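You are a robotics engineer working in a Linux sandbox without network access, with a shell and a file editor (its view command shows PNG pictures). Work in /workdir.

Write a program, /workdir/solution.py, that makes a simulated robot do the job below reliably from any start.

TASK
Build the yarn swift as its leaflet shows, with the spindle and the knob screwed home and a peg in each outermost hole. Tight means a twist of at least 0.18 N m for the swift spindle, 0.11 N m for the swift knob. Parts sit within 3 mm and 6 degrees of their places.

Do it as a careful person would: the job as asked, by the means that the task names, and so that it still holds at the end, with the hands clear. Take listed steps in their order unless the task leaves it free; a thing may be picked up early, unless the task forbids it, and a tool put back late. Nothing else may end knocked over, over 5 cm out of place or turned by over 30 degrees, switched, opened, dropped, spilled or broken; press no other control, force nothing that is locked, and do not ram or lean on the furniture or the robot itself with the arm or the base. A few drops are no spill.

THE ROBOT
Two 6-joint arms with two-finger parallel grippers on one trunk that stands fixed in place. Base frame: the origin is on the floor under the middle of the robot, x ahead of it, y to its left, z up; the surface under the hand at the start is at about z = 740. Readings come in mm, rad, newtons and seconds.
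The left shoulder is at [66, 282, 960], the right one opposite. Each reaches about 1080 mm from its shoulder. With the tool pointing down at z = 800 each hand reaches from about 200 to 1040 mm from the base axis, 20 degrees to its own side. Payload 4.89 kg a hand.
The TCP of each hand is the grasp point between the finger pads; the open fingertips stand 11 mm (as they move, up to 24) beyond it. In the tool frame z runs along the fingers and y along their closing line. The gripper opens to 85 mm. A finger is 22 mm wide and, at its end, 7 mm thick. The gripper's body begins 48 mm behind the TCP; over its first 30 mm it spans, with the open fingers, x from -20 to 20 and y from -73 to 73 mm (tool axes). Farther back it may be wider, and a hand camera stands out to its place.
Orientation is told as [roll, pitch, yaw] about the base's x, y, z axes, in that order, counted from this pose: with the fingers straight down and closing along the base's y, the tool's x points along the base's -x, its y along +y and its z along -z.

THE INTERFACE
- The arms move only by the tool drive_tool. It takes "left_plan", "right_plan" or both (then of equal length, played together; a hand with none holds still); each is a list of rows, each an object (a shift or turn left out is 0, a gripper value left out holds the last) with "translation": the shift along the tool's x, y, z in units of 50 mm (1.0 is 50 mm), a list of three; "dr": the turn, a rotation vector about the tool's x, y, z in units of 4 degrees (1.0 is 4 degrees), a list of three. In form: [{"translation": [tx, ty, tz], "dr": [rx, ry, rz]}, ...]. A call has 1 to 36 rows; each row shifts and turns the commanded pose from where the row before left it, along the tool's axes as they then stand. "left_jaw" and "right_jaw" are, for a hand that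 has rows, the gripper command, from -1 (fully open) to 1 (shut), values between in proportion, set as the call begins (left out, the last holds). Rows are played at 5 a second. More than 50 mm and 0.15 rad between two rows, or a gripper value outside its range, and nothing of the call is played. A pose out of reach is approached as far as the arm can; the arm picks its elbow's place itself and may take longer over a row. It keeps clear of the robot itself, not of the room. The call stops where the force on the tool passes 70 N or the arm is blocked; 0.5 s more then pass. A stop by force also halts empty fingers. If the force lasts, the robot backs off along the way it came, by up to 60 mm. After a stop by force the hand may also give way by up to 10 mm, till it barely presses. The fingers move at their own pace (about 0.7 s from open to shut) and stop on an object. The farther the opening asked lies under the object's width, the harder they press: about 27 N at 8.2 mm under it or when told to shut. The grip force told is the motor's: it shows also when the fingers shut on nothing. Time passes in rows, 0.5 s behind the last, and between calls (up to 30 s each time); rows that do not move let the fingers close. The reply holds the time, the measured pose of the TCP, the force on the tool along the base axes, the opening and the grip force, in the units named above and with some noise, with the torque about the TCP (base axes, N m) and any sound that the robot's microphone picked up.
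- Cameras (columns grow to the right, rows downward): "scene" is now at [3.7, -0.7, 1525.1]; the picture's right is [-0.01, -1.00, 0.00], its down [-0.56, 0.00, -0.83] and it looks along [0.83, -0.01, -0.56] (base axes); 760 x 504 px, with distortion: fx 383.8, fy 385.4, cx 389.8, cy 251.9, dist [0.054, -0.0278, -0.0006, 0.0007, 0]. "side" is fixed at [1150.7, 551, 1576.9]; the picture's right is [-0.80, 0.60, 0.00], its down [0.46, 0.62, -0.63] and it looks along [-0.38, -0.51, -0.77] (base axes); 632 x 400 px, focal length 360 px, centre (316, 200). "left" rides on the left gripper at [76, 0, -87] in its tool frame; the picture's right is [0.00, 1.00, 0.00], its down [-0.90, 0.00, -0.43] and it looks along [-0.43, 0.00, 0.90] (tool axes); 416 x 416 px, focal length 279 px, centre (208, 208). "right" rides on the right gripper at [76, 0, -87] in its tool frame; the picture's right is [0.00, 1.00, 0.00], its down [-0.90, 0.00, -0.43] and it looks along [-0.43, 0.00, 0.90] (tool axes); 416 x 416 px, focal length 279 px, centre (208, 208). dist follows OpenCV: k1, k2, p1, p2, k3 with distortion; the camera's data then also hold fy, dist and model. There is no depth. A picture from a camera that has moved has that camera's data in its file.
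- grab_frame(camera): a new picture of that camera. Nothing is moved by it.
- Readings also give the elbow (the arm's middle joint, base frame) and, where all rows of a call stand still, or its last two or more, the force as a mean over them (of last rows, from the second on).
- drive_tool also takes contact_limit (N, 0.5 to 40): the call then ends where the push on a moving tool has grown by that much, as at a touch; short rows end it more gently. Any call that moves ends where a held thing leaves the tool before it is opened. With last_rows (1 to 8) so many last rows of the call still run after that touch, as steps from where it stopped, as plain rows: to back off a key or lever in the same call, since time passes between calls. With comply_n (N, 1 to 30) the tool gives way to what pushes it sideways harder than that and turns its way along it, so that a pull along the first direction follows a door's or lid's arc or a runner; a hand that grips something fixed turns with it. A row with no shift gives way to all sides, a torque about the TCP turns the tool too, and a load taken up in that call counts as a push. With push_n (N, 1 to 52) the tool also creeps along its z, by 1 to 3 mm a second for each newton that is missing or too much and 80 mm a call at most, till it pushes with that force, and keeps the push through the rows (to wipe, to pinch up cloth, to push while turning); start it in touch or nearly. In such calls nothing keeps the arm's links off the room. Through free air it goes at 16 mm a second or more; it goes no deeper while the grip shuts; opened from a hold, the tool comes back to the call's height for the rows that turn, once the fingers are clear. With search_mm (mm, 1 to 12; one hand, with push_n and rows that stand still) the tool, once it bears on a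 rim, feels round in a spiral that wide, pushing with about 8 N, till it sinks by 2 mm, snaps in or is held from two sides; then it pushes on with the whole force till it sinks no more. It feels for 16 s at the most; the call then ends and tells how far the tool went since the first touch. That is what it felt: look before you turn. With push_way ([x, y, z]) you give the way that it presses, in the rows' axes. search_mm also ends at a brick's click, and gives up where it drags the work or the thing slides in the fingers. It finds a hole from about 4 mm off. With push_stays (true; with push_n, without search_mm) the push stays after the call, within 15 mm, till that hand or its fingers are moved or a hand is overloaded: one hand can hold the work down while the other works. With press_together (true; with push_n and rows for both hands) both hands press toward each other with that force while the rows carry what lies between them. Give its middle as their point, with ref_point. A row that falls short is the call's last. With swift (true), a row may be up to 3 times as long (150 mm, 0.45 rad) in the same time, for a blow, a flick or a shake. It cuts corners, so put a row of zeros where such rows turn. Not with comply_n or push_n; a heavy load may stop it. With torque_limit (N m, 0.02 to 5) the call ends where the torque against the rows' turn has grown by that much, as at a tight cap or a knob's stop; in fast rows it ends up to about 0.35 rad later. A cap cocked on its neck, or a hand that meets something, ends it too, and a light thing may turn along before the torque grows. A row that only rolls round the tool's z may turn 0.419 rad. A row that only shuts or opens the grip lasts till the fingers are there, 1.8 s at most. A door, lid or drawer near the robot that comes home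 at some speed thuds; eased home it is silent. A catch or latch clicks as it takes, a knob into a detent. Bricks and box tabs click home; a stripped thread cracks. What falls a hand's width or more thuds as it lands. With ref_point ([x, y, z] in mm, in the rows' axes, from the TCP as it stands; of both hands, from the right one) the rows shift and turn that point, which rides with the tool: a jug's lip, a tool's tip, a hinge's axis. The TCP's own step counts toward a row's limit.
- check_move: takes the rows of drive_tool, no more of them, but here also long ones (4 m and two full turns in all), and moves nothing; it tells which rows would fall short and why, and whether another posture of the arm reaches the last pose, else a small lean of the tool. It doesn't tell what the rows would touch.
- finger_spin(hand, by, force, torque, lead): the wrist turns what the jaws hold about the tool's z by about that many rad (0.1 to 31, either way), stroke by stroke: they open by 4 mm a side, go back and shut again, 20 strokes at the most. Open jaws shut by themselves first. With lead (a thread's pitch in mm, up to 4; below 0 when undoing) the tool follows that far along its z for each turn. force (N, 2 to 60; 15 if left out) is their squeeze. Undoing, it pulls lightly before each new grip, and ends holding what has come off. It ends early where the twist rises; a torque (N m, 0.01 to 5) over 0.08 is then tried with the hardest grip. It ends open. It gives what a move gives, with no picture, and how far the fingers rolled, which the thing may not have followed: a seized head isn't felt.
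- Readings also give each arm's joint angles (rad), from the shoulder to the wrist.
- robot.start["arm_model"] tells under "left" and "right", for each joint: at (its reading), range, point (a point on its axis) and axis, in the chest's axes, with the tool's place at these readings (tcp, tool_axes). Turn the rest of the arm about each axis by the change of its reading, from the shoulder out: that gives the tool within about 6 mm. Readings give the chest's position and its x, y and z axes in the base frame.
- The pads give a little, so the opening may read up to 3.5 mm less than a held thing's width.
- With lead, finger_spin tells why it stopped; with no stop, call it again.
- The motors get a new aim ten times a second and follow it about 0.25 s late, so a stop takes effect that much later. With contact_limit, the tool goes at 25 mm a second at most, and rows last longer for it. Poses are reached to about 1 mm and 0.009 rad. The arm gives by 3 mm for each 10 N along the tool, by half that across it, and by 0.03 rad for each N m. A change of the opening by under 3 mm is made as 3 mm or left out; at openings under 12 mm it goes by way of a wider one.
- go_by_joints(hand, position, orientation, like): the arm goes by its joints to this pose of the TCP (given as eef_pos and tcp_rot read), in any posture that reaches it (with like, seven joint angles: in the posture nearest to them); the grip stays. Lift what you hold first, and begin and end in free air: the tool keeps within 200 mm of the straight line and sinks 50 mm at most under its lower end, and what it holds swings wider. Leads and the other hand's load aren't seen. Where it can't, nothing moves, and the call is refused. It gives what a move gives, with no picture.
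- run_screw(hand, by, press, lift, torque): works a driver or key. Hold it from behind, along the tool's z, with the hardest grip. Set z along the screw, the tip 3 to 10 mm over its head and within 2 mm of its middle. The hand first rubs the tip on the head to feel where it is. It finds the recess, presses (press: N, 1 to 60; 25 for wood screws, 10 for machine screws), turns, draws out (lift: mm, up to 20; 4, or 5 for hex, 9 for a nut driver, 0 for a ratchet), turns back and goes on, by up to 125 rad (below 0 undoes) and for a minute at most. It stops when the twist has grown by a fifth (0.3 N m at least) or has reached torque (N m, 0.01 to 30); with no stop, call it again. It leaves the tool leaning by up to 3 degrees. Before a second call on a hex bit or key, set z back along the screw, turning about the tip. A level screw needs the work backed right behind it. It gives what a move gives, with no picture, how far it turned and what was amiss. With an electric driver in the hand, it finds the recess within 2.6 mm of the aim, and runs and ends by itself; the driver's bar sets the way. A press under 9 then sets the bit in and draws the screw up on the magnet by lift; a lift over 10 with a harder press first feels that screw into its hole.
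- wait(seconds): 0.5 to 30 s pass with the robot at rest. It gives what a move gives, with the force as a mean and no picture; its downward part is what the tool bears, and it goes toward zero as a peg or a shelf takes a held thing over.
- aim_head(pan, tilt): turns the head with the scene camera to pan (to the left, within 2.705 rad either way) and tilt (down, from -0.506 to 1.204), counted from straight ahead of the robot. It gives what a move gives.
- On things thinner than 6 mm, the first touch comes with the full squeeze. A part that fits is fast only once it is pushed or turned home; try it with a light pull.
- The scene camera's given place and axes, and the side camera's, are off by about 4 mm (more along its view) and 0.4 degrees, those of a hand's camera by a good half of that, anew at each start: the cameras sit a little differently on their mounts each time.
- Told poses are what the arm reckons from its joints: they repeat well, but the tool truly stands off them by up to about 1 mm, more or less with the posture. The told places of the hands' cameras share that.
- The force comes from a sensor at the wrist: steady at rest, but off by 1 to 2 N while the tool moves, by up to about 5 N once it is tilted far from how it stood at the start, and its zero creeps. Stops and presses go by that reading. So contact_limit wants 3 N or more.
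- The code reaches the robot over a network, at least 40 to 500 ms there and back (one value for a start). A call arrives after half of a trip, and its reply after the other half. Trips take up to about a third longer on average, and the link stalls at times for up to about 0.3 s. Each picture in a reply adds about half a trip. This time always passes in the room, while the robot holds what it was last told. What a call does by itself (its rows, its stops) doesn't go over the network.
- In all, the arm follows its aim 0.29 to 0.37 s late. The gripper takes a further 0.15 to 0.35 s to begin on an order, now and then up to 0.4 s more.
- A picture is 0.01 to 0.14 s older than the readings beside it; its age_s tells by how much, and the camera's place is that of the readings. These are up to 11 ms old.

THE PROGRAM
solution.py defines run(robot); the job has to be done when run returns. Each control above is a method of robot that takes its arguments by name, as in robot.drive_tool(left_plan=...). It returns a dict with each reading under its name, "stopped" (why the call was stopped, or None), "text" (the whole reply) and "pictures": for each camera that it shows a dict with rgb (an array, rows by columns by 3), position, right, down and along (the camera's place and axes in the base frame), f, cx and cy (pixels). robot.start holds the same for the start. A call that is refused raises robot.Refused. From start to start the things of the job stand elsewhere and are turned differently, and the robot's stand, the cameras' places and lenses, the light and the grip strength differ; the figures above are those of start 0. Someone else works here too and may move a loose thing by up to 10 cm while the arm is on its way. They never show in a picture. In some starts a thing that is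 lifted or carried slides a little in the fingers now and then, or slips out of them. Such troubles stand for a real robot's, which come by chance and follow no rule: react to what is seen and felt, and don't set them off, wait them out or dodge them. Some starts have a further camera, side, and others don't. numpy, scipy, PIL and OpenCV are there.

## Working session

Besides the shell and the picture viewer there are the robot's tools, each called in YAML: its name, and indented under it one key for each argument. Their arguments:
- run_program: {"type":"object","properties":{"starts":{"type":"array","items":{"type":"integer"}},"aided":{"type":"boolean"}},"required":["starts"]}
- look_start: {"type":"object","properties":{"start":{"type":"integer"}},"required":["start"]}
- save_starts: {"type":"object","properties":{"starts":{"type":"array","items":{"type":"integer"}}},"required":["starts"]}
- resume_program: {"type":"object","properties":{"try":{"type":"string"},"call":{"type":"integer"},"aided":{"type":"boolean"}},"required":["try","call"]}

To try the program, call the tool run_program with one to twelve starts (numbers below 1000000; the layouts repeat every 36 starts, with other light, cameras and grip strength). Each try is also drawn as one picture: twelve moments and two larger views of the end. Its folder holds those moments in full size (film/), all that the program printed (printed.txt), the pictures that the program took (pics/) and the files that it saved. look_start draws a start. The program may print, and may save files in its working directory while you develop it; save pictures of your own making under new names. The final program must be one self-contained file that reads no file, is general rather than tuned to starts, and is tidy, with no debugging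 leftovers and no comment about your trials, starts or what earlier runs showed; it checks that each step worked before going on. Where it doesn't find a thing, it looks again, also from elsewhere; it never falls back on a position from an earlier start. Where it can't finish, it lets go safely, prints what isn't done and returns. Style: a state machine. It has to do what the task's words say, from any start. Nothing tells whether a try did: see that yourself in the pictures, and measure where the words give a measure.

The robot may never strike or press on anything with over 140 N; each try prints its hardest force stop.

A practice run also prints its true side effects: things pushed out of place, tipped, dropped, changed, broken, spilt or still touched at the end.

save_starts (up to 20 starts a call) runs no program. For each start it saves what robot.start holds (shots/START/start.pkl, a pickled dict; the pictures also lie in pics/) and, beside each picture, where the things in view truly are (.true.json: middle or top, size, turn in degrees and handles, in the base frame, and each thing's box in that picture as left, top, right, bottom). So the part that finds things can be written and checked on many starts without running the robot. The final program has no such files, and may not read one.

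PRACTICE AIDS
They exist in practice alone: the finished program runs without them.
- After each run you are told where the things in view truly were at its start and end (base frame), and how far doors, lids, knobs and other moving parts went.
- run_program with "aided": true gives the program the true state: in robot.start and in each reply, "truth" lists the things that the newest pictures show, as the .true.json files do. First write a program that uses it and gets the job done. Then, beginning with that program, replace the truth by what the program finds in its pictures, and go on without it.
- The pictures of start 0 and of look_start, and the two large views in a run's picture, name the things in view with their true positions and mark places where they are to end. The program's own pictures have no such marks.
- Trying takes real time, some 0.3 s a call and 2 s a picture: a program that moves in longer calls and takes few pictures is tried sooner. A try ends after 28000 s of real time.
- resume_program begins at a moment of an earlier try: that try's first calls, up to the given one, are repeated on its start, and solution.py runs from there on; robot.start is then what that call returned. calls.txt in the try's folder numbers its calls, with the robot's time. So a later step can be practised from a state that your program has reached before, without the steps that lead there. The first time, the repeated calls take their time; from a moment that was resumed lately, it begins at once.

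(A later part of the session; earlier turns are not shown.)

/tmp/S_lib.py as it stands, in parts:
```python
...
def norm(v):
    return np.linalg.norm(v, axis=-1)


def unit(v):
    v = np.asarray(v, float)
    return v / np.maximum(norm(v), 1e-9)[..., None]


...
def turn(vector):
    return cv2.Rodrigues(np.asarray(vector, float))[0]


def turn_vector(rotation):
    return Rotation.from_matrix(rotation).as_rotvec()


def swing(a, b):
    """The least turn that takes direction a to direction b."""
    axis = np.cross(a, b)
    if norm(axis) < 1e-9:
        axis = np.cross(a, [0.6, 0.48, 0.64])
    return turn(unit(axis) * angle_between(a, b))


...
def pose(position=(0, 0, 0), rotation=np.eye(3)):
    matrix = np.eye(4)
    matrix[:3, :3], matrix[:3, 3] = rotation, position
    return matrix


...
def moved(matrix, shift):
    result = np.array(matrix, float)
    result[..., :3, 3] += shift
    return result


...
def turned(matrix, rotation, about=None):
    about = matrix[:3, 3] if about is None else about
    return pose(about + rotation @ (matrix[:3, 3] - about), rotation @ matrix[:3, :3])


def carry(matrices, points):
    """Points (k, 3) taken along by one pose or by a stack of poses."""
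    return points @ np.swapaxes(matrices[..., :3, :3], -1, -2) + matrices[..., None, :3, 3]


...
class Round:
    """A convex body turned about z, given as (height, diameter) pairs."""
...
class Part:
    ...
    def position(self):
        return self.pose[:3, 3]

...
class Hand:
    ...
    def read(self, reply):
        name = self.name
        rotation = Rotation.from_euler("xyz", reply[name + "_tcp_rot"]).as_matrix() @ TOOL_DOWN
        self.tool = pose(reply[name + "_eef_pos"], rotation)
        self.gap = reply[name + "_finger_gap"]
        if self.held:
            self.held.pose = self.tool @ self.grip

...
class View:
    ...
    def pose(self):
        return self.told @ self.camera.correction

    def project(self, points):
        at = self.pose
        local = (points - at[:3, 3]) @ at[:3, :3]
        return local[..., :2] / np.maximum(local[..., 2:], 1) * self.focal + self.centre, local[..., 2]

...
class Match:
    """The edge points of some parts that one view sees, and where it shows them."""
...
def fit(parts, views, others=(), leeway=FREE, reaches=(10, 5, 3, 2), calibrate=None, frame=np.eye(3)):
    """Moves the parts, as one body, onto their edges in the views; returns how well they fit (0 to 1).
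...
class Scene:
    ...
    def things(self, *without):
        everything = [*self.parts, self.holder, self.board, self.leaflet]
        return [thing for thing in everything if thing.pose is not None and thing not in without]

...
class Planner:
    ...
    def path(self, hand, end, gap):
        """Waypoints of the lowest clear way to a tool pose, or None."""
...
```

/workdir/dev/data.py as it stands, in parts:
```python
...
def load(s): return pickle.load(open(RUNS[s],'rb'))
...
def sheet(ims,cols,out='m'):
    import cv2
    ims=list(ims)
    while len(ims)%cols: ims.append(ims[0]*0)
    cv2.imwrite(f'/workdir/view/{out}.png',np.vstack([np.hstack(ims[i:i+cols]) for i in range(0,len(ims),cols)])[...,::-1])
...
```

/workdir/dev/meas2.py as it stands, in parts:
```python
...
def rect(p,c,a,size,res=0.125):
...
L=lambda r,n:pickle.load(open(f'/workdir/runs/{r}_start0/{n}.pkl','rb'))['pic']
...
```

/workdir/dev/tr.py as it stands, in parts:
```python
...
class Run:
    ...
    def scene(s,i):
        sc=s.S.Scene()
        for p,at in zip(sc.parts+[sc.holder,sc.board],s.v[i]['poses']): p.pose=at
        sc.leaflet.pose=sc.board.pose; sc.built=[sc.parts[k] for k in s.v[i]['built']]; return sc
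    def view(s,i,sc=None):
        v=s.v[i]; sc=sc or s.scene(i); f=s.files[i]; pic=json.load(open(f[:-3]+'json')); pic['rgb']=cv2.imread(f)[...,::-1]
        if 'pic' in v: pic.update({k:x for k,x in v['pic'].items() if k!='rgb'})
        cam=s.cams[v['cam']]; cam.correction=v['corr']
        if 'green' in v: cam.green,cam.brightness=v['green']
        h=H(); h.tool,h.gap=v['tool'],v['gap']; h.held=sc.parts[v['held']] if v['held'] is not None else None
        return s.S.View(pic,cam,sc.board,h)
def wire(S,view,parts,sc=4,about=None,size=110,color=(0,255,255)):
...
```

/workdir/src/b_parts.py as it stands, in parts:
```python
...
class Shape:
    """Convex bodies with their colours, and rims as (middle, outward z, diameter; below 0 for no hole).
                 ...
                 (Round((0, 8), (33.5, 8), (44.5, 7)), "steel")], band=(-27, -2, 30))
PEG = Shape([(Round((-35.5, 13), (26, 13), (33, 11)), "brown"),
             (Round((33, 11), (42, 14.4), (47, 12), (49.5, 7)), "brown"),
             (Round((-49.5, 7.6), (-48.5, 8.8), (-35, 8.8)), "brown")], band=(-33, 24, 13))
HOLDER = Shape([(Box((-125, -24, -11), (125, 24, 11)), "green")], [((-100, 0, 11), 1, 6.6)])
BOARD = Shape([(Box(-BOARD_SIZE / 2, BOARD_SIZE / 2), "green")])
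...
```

View /workdir/view/m.png

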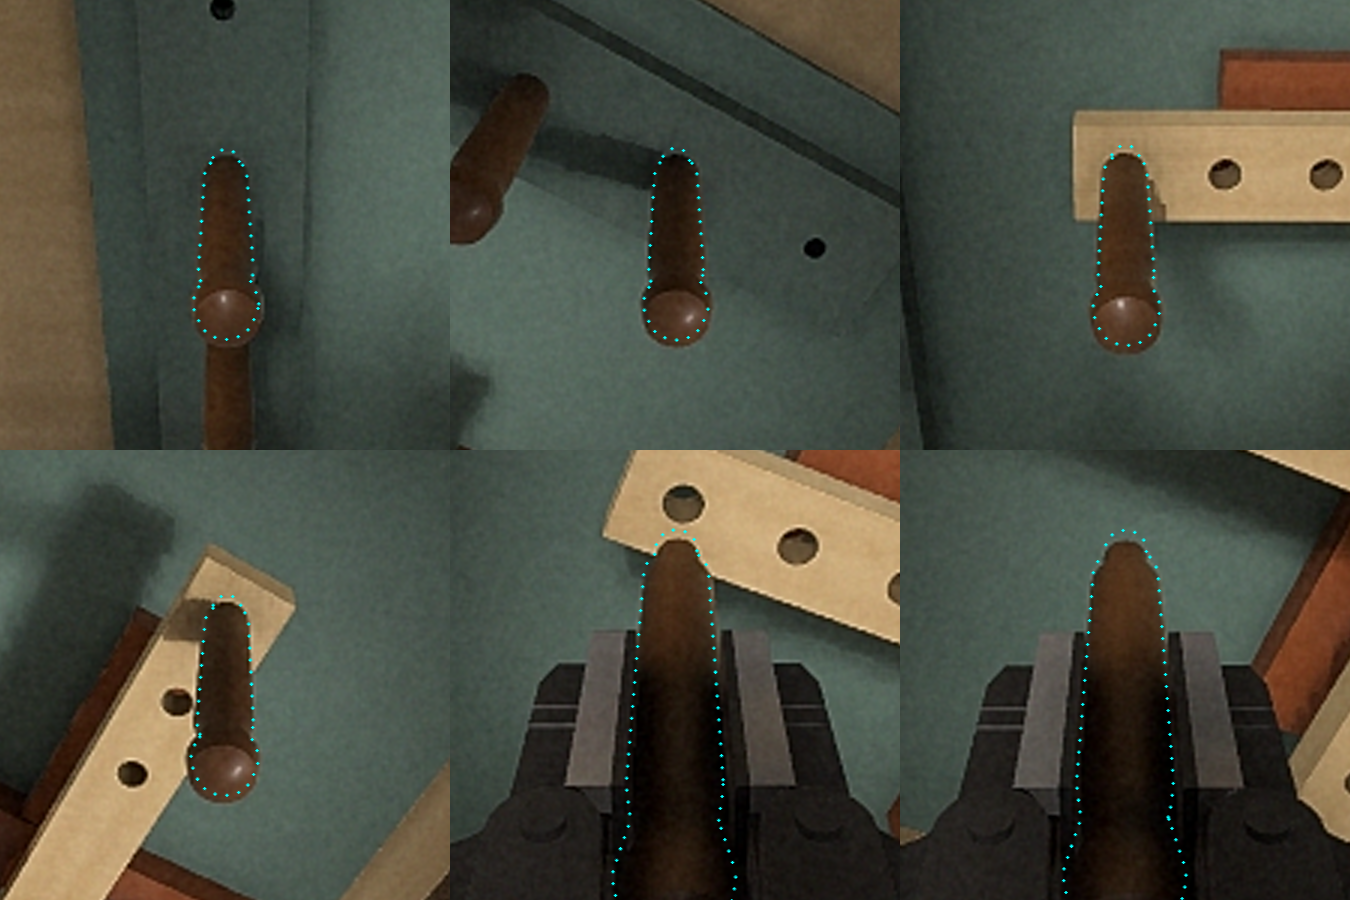

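```bash
cd /workdir && ls runs/016_start0 runs/016_start0/pics | tr '\n' ' '; cat runs/016_start0/printed.txt | head -20; cat dev/meas2.py; cat shots/4/pics/*scene.true.json | python -c "
import json,sys
for t in json.load(sys.stdin) if True else []:
    print(t)" | head -20
```

```text
runs/016_start0: calls.txt film film.png knobside.pkl peggrip.pkl pegheld.pkl pegside.pkl pegside2.pkl pegtop.pkl pics printed.txt solution.py washside.pkl  runs/016_start0/pics: 000_left.json 000_left.png 000_right.json 000_right.png 000_scene.json 000_scene.png 000_side.json 000_side.png 001_scene.json 001_scene.png 003_right.json 003_right.png 006_right.json 006_right.png 010_right.json 010_right.png 015_right.json 015_right.png 016_scene.json 016_scene.png 020_left.json 020_left.png 047_scene.json 047_scene.png 048_scene.json 048_scene.png 050_right.json 050_right.png 051_scene.json 051_scene.png 053_right.json 053_right.png move r [748.9, -264.0, 835.5] [ 0.2  0.2 90. ] F [-0.3, -0.2, 0.7] M [0.02, -0.04, 0.0] gap 26.0 0.0 t 13.8 
jaw r [748.9, -263.9, 835.5] [ 0.2  0.2 90. ] F [0.0, -0.3, 0.8] M [0.05, -0.01, 0.0] gap 14.1 27.4 t 15.4 
move r [748.8, -263.9, 838.3] [ 0.2  0.2 90. ] F [0.3, -0.4, -0.1] M [0.06, -0.05, -0.01] gap 14.1 26.5 t 16.6 
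move r [748.7, -264.0, 841.3] [ 0.2  0.2 90. ] F [-0.3, 0.0, -0.3] M [0.0, -0.05, 0.0] gap 14.1 27.1 t 17.6 
move r [748.6, -264.0, 844.1] [ 0.2  0.2 90. ] F [0.2, -0.1, -0.2] M [0.01, 0.03, 0.0] gap 14.1 26.7 t 18.5 
move r [748.9, -263.9, 884.3] [ 0.3  0.2 90. ] F [0.1, -0.1, -0.5] M [0.02, 0.02, 0.0] gap 14.1 26.1 t 19.5 
  TRUTH [('peg holder', [799.0, -262.0, 760.0], -88.0, 0)]
move r [739.9, -0.2, 870.0] [ 0.3  0.2 90. ] F [0.2, 0.1, 0.4] M [0.01, 0.02, 0.0] gap 14.1 27.2 t 22.8 
move l [740.9, 24.8, 892.0] [  1.1 -39.9 -90.9] F [-5.6, 9.6, 11.9] M [-0.68, -0.39, 0.0] gap 85.1 0.0 t 26.0 
move l [700.1, 296.7, 948.7] [0.6 0.3 0. ] F [-0.7, 0.2, -0.2] M [-0.03, -0.12, 0.01] gap 85.1 0.0 t 29.6 
0 0
move r [699.1, -265.3, 849.4] [ 0.1  0.  90.1] F [0.3, 0.0, 1.1] M [0.0, -0.01, 0.0] gap 14.1 27.4 t 34.9 stopped in row 4 (right hand): TOUCH
1 0
move r [700.1, -265.8, 849.5] [ 0.1 -0.1 90.1] F [0.4, 0.0, 1.2] M [0.02, 0.03, 0.02] gap 14.1 27.2 t 38.4 stopped in row 4 (right hand): TOUCH
0 1.5
move r [699.3, -264.5, 849.3] [ 0.1  0.  90.1] F [0.1, 0.0, 1.6] M [0.03, -0.06, 0.0] gap 14.1 27.1 t 41.9 stopped in row 5 (right hand): TOUCH
-2 0
move r [696.7, -265.5, 849.3] [ 0.1  0.  90.1] F [0.5, 0.1, 1.8] M [0.0, 0.03, -0.01] gap 14.1 26.9 t 45.5 stopped in row 5 (right hand): TOUCH
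0 -2.5
move r [698.7, -268.6, 849.2] [ 0.1  0.  90.1] F [0.5, 0.1, 1.2] M [-0.01, 0.06, 0.01] gap 14.1 27.0 t 49.0 stopped in row 4 (right hand): TOUCH
import pickle,numpy as np,cv2
def rect(p,c,a,size,res=0.125):
    c=np.array(c,float);a=np.array(a,float); w=np.cross(a,c-p['position']); w/=np.linalg.norm(w)
    n=(np.array(size)/res).astype(int)
    u,v=np.meshgrid((np.arange(n[0])-n[0]/2)*res,(np.arange(n[1])-n[1]/2)*res)
    X=c+u[...,None]*a+v[...,None]*w-p['position']
    d=X@p['along']; mx=p['cx']+p['f']*(X@p['right'])/d; my=p['cy']+p['f']*(X@p['down'])/d
    im=cv2.remap(p['rgb'],(mx-.5).astype('f4'),(my-.5).astype('f4'),cv2.INTER_CUBIC)[:,:,::-1].copy()
    im=(255*(im/255.)**0.7).astype('u1')
    for k in range(-200,201,5):
        x=int(n[0]/2+k/res); y=int(n[1]/2+k/res)
        cv2.line(im,(x,0),(x,12 if k%10==0 else 6),(0,0,255),1); cv2.line(im,(0,y),(12 if k%10==0 else 6,y),(0,0,255),1)
        if k%10==0: cv2.putText(im,str(k),(x-8,24),0,0.35,(0,0,255))
    return im
L=lambda r,n:pickle.load(open(f'/workdir/runs/{r}_start0/{n}.pkl','rb'))['pic']
a=rect(L('016','pegside2'),(740,0,841),(0,0,1),(120,26)); b=rect(L('016','pegside'),(749,-264,806.5),(0,0,1),(120,26))
c=rect(L('009','sp1'),(825.5,-123,763.5),(-0.017,-1,0),(120,40))
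d=np.hstack([rect(L('016','knobside'),(739,-98,760),(0,0,1),(60,44)),rect(L('016','washside'),(683,-79,753),(0,0,1),(60,44))])
cv2.imwrite('/workdir/view/a.png',np.vstack([a,b,c,d]))
time_s
things
```

```bash
cd /workdir && cat > /tmp/a.py <<'E'
import sys; sys.path.insert(0,'/workdir/dev')
exec(open('/workdir/dev/meas2.py').read().split("a=rect")[0])
a=rect(L('016','pegside2'),(740,0,841),(0,0,1),(120,30),0.1); b=rect(L('016','pegside'),(749,-264,806.5),(0,0,1),(120,30),0.1)
for n in ('pegside2','pegside'):
    p=L('016',n); print(p['position'],p['along'])
cv2.imwrite('/workdir/view/a.png',np.vstack([a,b]))
E
python /tmp/a.py; python -c "
import json
for t in json.load(open('/workdir/shots/4/pics/000_scene.true.json'))['things']: print({k:v for k,v in t.items() if k!='box'})"
```

```text
[741.5 137.7 910.3] [ 0.0032 -0.9098 -0.4152]
[ 749.  -144.6  898.1] [-0.0026 -0.791  -0.6118]
{'name': 'swift foot', 'centre': [811.0, 170.0, 758.0], 'size': [240.0, 40.0, 18.0], 'yaw': -109.0, 'tilt': 0, 'foot_top_z': [749.0, 767.0]}
{'name': 'cross foot', 'centre': [798.0, -191.0, 758.0], 'size': [240.0, 40.0, 18.0], 'yaw': 1.0, 'tilt': 180, 'foot_top_z': [749.0, 767.0]}
{'name': 'nylon washer', 'centre': [682.0, 55.0, 753.0], 'size': [36.0, 36.0, 8.0], 'yaw': -48.0, 'tilt': 0, 'foot_top_z': [749.0, 757.0]}
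{'name': 'nylon washer', 'centre': [949.0, 188.0, 753.0], 'size': [36.0, 36.0, 8.0], 'yaw': 172.0, 'tilt': 0, 'foot_top_z': [749.0, 757.0]}
{'name': 'swift arm', 'centre': [790.0, 319.0, 757.0], 'size': [340.0, 30.0, 16.0], 'yaw': 1.0, 'tilt': 0, 'foot_top_z': [749.0, 765.0]}
{'name': 'swift arm', 'centre': [789.0, 394.0, 757.0], 'size': [340.0, 30.0, 16.0], 'yaw': 1.0, 'tilt': 180, 'foot_top_z': [749.0, 765.0]}
{'name': 'yarn peg', 'centre': [749.0, -272.0, 806.0], 'size': [14.0, 14.0, 99.0], 'yaw': -89.0, 'tilt': 0, 'foot_top_z': [757.0, 856.0]}
{'name': 'yarn peg', 'centre': [799.0, -271.0, 806.0], 'size': [14.0, 14.0, 99.0], 'yaw': -89.0, 'tilt': 0, 'foot_top_z': [757.0, 856.0]}
{'name': 'yarn peg', 'centre': [849.0, -270.0, 806.0], 'size': [14.0, 14.0, 99.0], 'yaw': -89.0, 'tilt': 0, 'foot_top_z': [757.0, 856.0]}
{'name': 'yarn peg', 'centre': [899.0, -270.0, 806.0], 'size': [14.0, 14.0, 99.0], 'yaw': -89.0, 'tilt': 0, 'foot_top_z': [757.0, 856.0]}
{'name': 'swift spindle', 'centre': [635.0, -234.0, 764.0], 'size': [30.0, 30.0, 89.0], 'yaw': -7.0, 'tilt': 90, 'foot_top_z': [749.0, 779.0]}
{'name': 'swift knob', 'centre': [655.0, 145.0, 760.0], 'size': [32.0, 32.0, 22.0], 'yaw': -10.0, 'tilt': 0, 'foot_top_z': [749.0, 771.0]}
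{'name': 'peg holder', 'centre': [799.0, -271.0, 760.0], 'size': [48.0, 250.0, 22.0], 'yaw': -89.0, 'tilt': 0, 'foot_top_z': [749.0, 771.0]}
{'name': 'yarn swift project board', 'centre': [794.0, 64.0, 744.0], 'size': [760.0, 360.0, 9.0], 'yaw': -89.0, 'tilt': 0, 'foot_top_z': [740.0, 749.0]}
```

View /workdir/view/a.png

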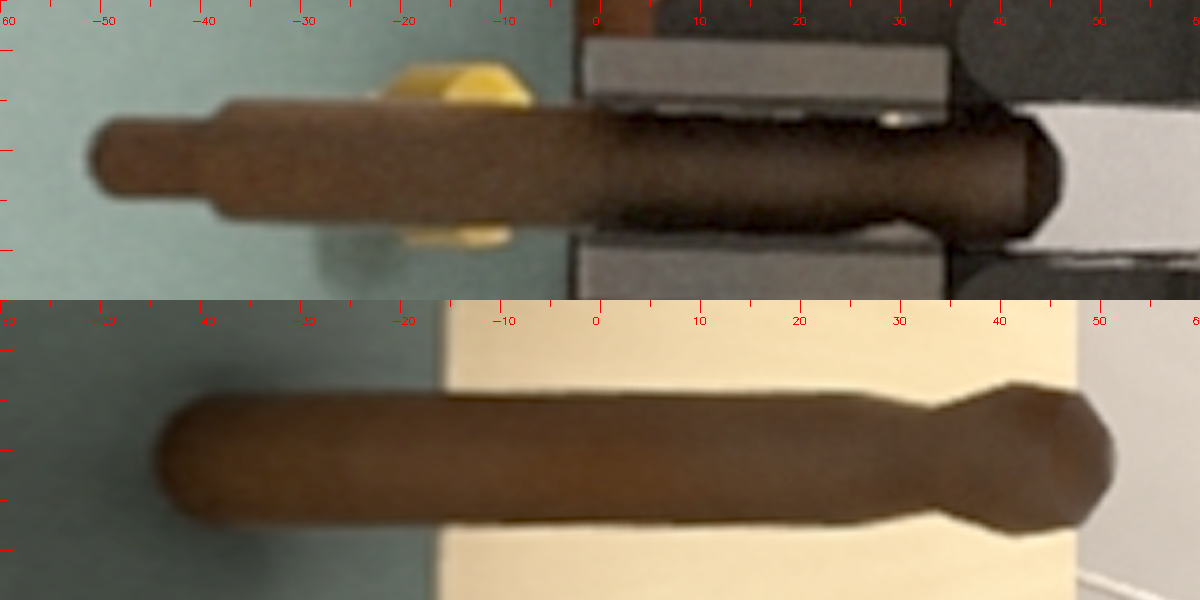

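```bash
cd /workdir && cat > /tmp/a.py <<'E'
import sys; sys.path.insert(0,'/workdir/dev')
from tr import *
from scipy.optimize import least_squares
np.set_printoptions(precision=2,suppress=True,linewidth=150)
S=data.lib(); R=Run(S,'019*')
sets=[((87,88),(747.2,-271.8,806.5)),((106,107),(847.5,-270.2,806.5)),((113,114),(740.3,-161.2,856.5)),((94,95),(743.5,147.5,856.5)),((128,129),(740.3,-161,856.5)),((162,163),(739.4,-160.4,856.5)),((123,124),(740.6,-161.5,856.5))]
obs=[]
for idx,c in sets:
    sc=R.scene(idx[0]); V=[R.view(i) for i in idx]; p=S.Part('p',S.PEG,S.pose(c))
    oth=[o for o in sc.things(sc.leaflet,sc.board) if not(o.shape is S.PEG and S.norm((o.position-c)[:2])<20)]
    s=S.fit([p],V,oth,S.FREE); print(idx,round(s,2),p.position-c,p.axis)
    o=[]
    for v in V:
        m=S.Match(v,[p],oth,3); o.append((v,m.found[m.plain>0.35]))
    obs.append((o,p.position.copy(),c[2]))
def shape(q):
    bd,bz,nz,nd,hz,hd,cz,cd,td,sz=q
    return [S.Round((bz,bd),(sz,bd),(nz,nd)),S.Round((nz,nd),(hz,hd),(cz,cd),(49.5,td))]
def sd(v,at,bodies,pts):
    r=[]
    for b in bodies:
        px=v.project(S.carry(at,b.corners))[0]; h=cv2.convexHull(px.astype('f4'),returnPoints=False)[:,0]; h=np.append(h,h[0])
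        n=S.unit(np.diff(px[h],axis=0)[:,::-1]*[1,-1]); r.append((pts@n.T-np.sum(n*px[h[:-1]],-1)).max(1))
    return np.min(r,0)
q0=np.array([13,-35.5,33,11,42,14.4,47,12,7,26.])
def res(x):
    B=shape(x[:10]); r=[(x[:10]-q0)*0.5]
    for k,(o,c,z) in enumerate(obs):
        d=x[10+4*k:14+4*k]; at=S.pose((c[0]+d[0],c[1]+d[1],z),S.turn([d[2]/100,d[3]/100,0])); r.append(d[2:]*2)
        for v,pts in o: r.append(sd(v,at,B,pts))
    return np.concatenate(r)
x=least_squares(res,np.r_[q0,np.zeros(4*len(obs))],loss='soft_l1',f_scale=0.5,diff_step=None,x_scale=1.0)
print(x.x[:10],x.x[10:].reshape(-1,4),np.std(x.fun),np.std(res(np.r_[q0,np.zeros(4*len(obs))])))
E
python /tmp/a.py
```

```text
(87, 88) 0.87 [-0.04  0.02  2.64] [0. 0. 1.]
(106, 107) 0.83 [-0.05 -0.04  3.03] [0. 0. 1.]
(113, 114) 0.85 [ 0.4  -0.42  2.68] [0.   0.01 1.  ]
(94, 95) 0.91 [-1.38  0.86  1.3 ] [0.01 0.01 1.  ]
(128, 129) 0.81 [ 0.08 -0.34  2.99] [0.01 0.   1.  ]
(162, 163) 0.85 [ 0.27 -0.01  2.57] [0.   0.01 1.  ]
(123, 124) 0.75 [0.01 0.15 2.44] [0.   0.01 1.  ]
[ 13.58 -35.74  33.15  10.67  41.96  15.46  47.98  14.4    7.    25.3 ] [[ 0.03  0.01 -0.22  0.  ]
 [-0.06  0.11 -0.23  0.05]
 [-0.    0.2  -0.25  0.06]
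 [ 0.04  0.04 -0.22  0.25]
 [ 0.11  0.11 -0.29  0.2 ]
 [ 0.08  0.09 -0.38  0.06]
 [ 0.06  0.01 -0.44  0.12]] 0.3751565218648754 0.9625634000209523
```

```bash
cd /workdir && python - <<'E'
import re
s=open('src/b_parts.py').read()
old=s[s.index('PEG = Shape('):s.index('HOLDER = Shape(')]
new='''PEG = Shape([(Round((-35.5, 13.4), (25.5, 13.4), (33, 10.7)), "brown"),
             (Round((33, 10.7), (42, 15.3), (48, 14.3), (49.5, 8)), "brown"),
             (Round((-49.5, 7.6), (-48.5, 8.8), (-35, 8.8)), "brown")], band=(-33, 24, 13.7))
'''
open('src/b_parts.py','w').write(s.replace(old,new))
E
cat > /tmp/a.py <<'E'
import sys; sys.path.insert(0,'/workdir/dev')
from tr import *
S=data.lib(); R=Run(S,'019*')
ims=[]
for i in (35,36,27,28,57,58):
    sc=R.scene(i); v=R.view(i); s2=R.scene({35:37,36:37,27:29,28:29}.get(i,59))
    ims.append(wire(S,v,[sc.parts[R.v[i]['held']]]+[s2.parts[k] for k in R.v[i]['built']],2,None))
    print(i,v.pose[:3,3],v.pose[:3,2])
data.sheet([cv2.resize(i,None,fx=.7,fy=.7,interpolation=cv2.INTER_AREA) for i in ims],3)
E
python /tmp/a.py
```

```text
35 [661.65058542  30.68242916 860.68772951] [ 0.94246628  0.0155854  -0.33397675]
36 [608.15065576 -10.21765821 850.68770577] [ 0.94226712  0.01508552 -0.33447688]
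27 [757.38039571  32.48533395 909.77205441] [ 0.43362447  0.00438108 -0.90106991]
28 [702.88102951  -8.81531964 899.86969704] [ 0.42872538  0.00508203 -0.90336434]
57 [780.61481936  14.54014246 988.49494322] [ 0.00809677 -0.43456759 -0.90061493]
58 [740.21565752  68.8396064  978.29489093] [ 0.00799635 -0.43446607 -0.90071571]
```

View /workdir/view/m.png

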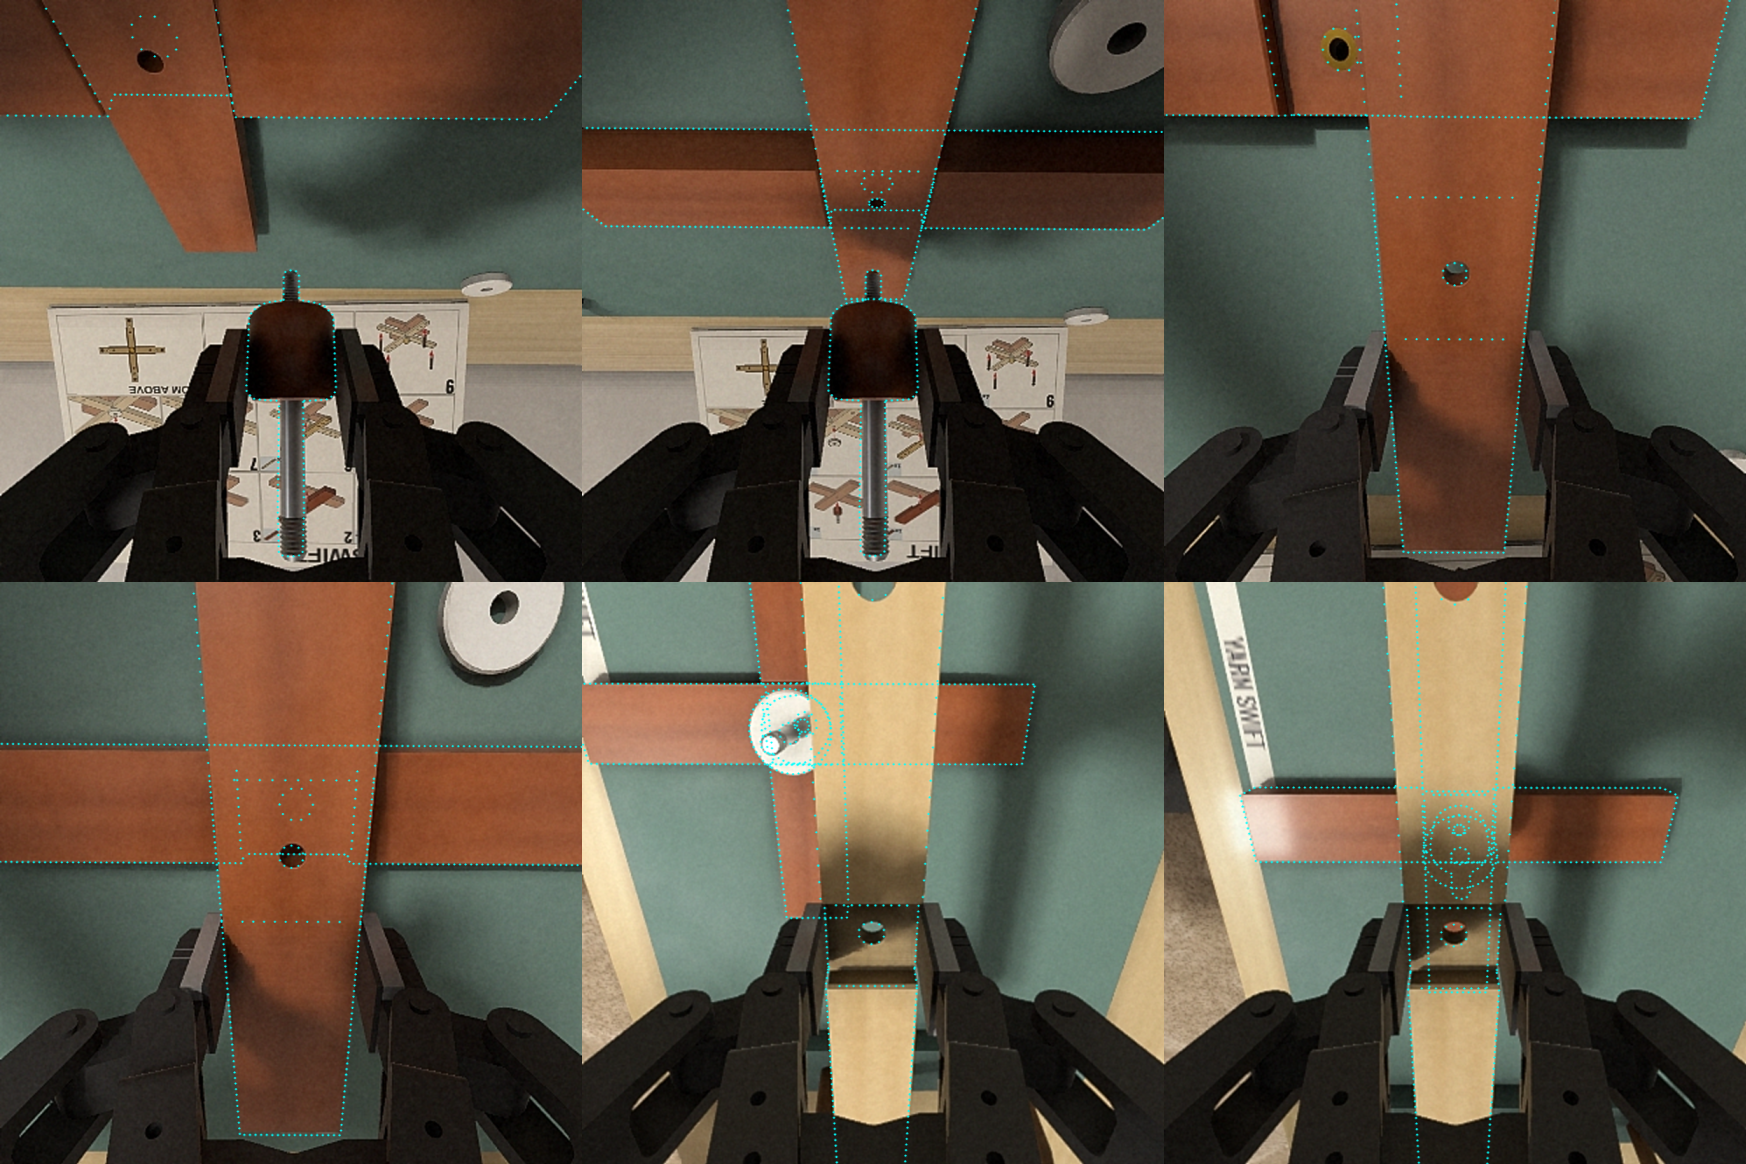

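```bash
cd /workdir && cat > /tmp/a.py <<'E'
import sys; sys.path.insert(0,'/workdir/dev')
from tr import *
np.set_printoptions(precision=2,suppress=True,linewidth=150)
S=data.lib(); R=Run(S,'019*')
def tru(i,name,pos):
    c=[t for t in R.v[i]['truth'] if t['name'].split()[-1]==name.split()[-1]]
    return np.array(min(c,key=lambda t:S.norm(t['centre']-pos))['centre'])
for idx in ((27,28),(35,36),(37,38),(39,40),(50,51),(57,58),(64,65),(71,72),(79,80),(90,91),(109,110)):
    out=[]
    for lee in (S.RESTING,(15,15,2,.002,.002,.4),(15,15,3,.01,.01,.4)):
        sc=R.scene(idx[1]); V=[R.view(i) for i in idx]; held=sc.parts[R.v[idx[1]]['held']]
        B=[p for p in sc.built if p.shape not in(S.ARM,S.PEG)]
        s=S.fit(B,V,[o for o in sc.things(sc.leaflet,sc.board,held)],lee)
        out.append(f"{s:.2f} {tru(idx[1],'swift foot',sc.foot.position)-sc.foot.position} {S.turn_vector(S.swing(S.UP,sc.foot.axis))[:2]/S.DEG}")
    t=S.Part('h',held.shape,held.pose); s=S.fit([t],V[1:],(),(5,5,5,.05,.05,.05))
    print(idx,R.v[idx[1]]['cam'],held.name,'|',' | '.join(out)); print('      held prior',tru(idx[1],held.name,held.position)-held.position,'free %.2f'%s,tru(idx[1],held.name,held.position)-t.position)
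E
python /tmp/a.py
```

```text
(27, 28) right cross foot | 0.62 [ 1.8  -0.3   0.63] [-0.06  0.02] | 0.61 [ 1.73 -0.51  1.03] [-0.06  0.  ] | 0.62 [ 1.76 -0.57  0.92] [-0.15  0.01]
      held prior [ 1.46  0.36 -1.11] free 0.91 [ 1.48  0.01 -1.04]
(35, 36) right spindle | 0.88 [ 2.01 -0.07  0.7 ] [-0.21  0.02] | 0.88 [ 1.99 -0.06  0.72] [-0.2   0.02] | 0.88 [ 2.08 -0.12  0.64] [-0.32  0.03]
      held prior [ 0.57 -0.2   0.82] free 0.80 [-1.19 -0.54  0.98]
(37, 38) right spindle | 0.87 [2.04 0.04 0.56] [-0.33  0.05] | 0.87 [2.07 0.03 0.53] [-0.34  0.06] | 0.87 [2.07 0.03 0.51] [-0.37  0.16]
      held prior [-0.42 -0.18  0.84] free 0.83 [-2.94  0.06  1.4 ]
(39, 40) right spindle | 0.86 [ 2.12 -0.22  0.45] [-0.37  0.05] | 0.86 [ 2.15 -0.23  0.42] [-0.37  0.05] | 0.86 [ 2.16 -0.24  0.41] [-0.39  0.05]
      held prior [-0.23 -0.04  0.81] free 0.87 [-1.97 -0.65  1.32]
(50, 51) right washer | 0.87 [2.15 0.16 0.17] [-0.24  0.03] | 0.87 [ 2.27  0.15 -0.44] [-0.24 -0.01] | 0.88 [ 2.29  0.15 -0.48] [-0.08 -0.23]
      held prior [1.61 0.81 0.75] free 0.88 [ 2.08  0.34 -0.37]
(57, 58) left arm | 0.59 [ 0.13 -0.19  0.12] [-0.22  0.07] | 0.60 [ 0.06 -0.07  0.88] [-0.22 -0.  ] | 0.58 [ 0.03 -0.11  0.63] [0.09 0.22]
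      held prior [-0.06  1.    0.26] free 0.88 [-0.21 -0.34 -0.07]
(64, 65) left arm | 0.71 [-0.32  0.24  0.53] [-0.15  0.1 ] | 0.71 [-0.59  0.35  1.29] [-0.1   0.11] | 0.69 [-0.64  0.39  1.43] [0.09 0.3 ]
      held prior [-0.32  1.01  0.75] free 0.84 [-0.64  0.72  1.62]
(71, 72) left washer | 0.81 [-0.43  0.04  0.57] [-0.17  0.16] | 0.81 [-0.47  0.09  0.85] [-0.14  0.13] | 0.81 [-0.51  0.07  0.89] [-0.21  0.16]
      held prior [-0.21  0.02  1.15] free 0.62 [-4.07  1.48  4.12]
(79, 80) left knob | 0.91 [-0.28 -0.06  0.97] [-0.3   0.08] | 0.92 [-0.38  0.01  2.1 ] [-0.3   0.08] | 0.92 [-0.51  0.22  2.1 ] [-0.59 -0.15]
      held prior [-0.87  0.25  0.55] free 0.85 [-1.12  0.03  0.44]
(90, 91) right peg | 0.90 [1.82 0.9  0.79] [-0.32  0.03] | 0.90 [ 1.61  0.97 -0.06] [-0.32  0.03] | 0.89 [ 1.68  1.   -0.32] [-0.3   0.06]
      held prior [ 1.57  2.38 -3.51] free 0.00 [-0.52 -1.96  0.8 ]
(109, 110) right peg | 0.83 [ 1.61  0.1  -0.07] [-0.11 -0.08] | 0.83 [ 1.6   0.12 -0.12] [-0.11 -0.09] | 0.83 [ 1.6   0.17 -0.24] [-0.03 -0.12]
      held prior [ 3.4   1.13 -3.29] free 0.00 [-0.21 -0.19  2.54]
```

```bash
cd /workdir && cat > /tmp/a.py <<'E'
import sys; sys.path.insert(0,'/workdir/dev')
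from tr import *
from scipy.optimize import least_squares
np.set_printoptions(precision=2,suppress=True,linewidth=150)
S=data.lib(); R=Run(S,'019*')
obs=[]
def tru(i,name): return np.array([t for t in R.v[i]['truth'] if t['name']==name][0]['centre'])
for idx,k,fx in (((31,32,33),34,0),((34,),35,0),((36,),37,1),((38,),39,1),((40,),41,1),((44,45,46),47,0),((41,42),43,0)):
    sc=R.scene(idx[0]); V=[R.view(i) for i in idx]; p=S.Part('p',S.SPINDLE,(sc if fx or k==35 else R.scene(k)).spindle.pose)
    oth=[o for o in sc.things(sc.leaflet,sc.board,sc.spindle)]
    for v in V: v.held=None
    s=S.fit([p],V,oth,(3,3,3,.03,.03,.03)); print(idx,round(s,2),tru(idx[0],'swift spindle')-p.position,p.axis)
    o=[]
    for v in V:
        m=S.Match(v,[p],oth,3); o.append((v,m.found[m.plain>0.35]))
    at=p.pose.copy()
    if fx: at[0,3]=tru(idx[0],'swift spindle')[0]-2
    obs.append((o,at,fx))
def shape(q):
    d,z0,z1,c0,c1,e0,e1,sd,st,td,tz=q
    return [S.Round((z0,e0),(z0+c0,d),(z1-c1,d),(z1,e1)),S.Round((tz,td-1),(tz+1,td),(-29,td)),S.Round((0,sd),(33.5,sd),(st,7))]
def sd(v,at,bodies,pts):
    r=[]
    for b in bodies:
        px=v.project(S.carry(at,b.corners))[0]; h=cv2.convexHull(px.astype('f4'),returnPoints=False)[:,0]; h=np.append(h,h[0])
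        n=S.unit(np.diff(px[h],axis=0)[:,::-1]*[1,-1]); r.append((pts@n.T-np.sum(n*px[h[:-1]],-1)).max(1))
    return np.min(r,0)
q0=np.array([30,-29.5,.5,2.5,2.5,26,26,8,44.5,5.6,-44.5]); n=len(q0)
def res(x):
    B=shape(x[:n]); r=[(x[:n]-q0)*0.5]
    for k,(o,at,fx) in enumerate(obs):
        d=x[n+6*k:n+6+6*k]; a=S.moved(S.turned(at,S.turn(d[3:]/100)),d[:3]); r.append(d*[8*fx+.3,.3,.3,.3,.3,.3])
        for v,pts in o: r.append(sd(v,a,B,pts))
    return np.concatenate(r)
x=least_squares(res,np.r_[q0,np.zeros(6*len(obs))],loss='soft_l1',f_scale=0.5)
print(x.x[:n],'\n',x.x[n:].reshape(-1,6),np.std(x.fun),np.std(res(np.r_[q0,np.zeros(6*len(obs))])))
sc=R.scene(36); p=S.Part('',S.SPINDLE,obs[2][1]); v=R.view(36)
data.sheet([wire(S,v,[p],4,p.position,250),wire(S,R.view(34),[S.Part('',S.SPINDLE,obs[1][1])],4,obs[1][1][:3,3],250)],2)
E
python /tmp/a.py
```

```text
(31, 32, 33) 0.83 [ 1.49 -0.05  0.55] [ 0.99 -0.14  0.  ]
(34,) 0.87 [1.64 0.17 1.36] [ 0.99 -0.14  0.  ]
(36,) 0.83 [-2.02 -0.54  1.25] [0.01 0.02 1.  ]
(38,) 0.82 [-2.26  0.04  1.18] [0.02 0.01 1.  ]
(40,) 0.83 [-2.29 -0.63  1.46] [0.   0.01 1.  ]
(44, 45, 46) 0.66 [-0.05  0.01  1.09] [0. 0. 1.]
(41, 42) 0.6 [1.15 0.71 1.2 ] [-0.    0.01  1.  ]
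[ 29.36 -29.16  -0.01   2.69   1.68  25.25  27.15   7.5   44.96   5.07 -43.5 ] 
 [[-0.35  0.09  0.26  1.37  0.67  0.51]
 [ 0.76  0.57  2.56  0.51  1.6  -0.4 ]
 [-0.01 -0.06  0.89 -0.04  1.44 -0.03]
 [ 0.   -0.08  0.94 -0.06  1.07  0.02]
 [-0.   -0.05  0.93 -0.04  1.28  0.01]
 [ 0.08  0.13 -0.47  0.41 -0.26  0.21]
 [-0.02 -0.01 -0.17  0.04 -0.06  0.59]] 0.7971478941384981 1.0227454381709815
```

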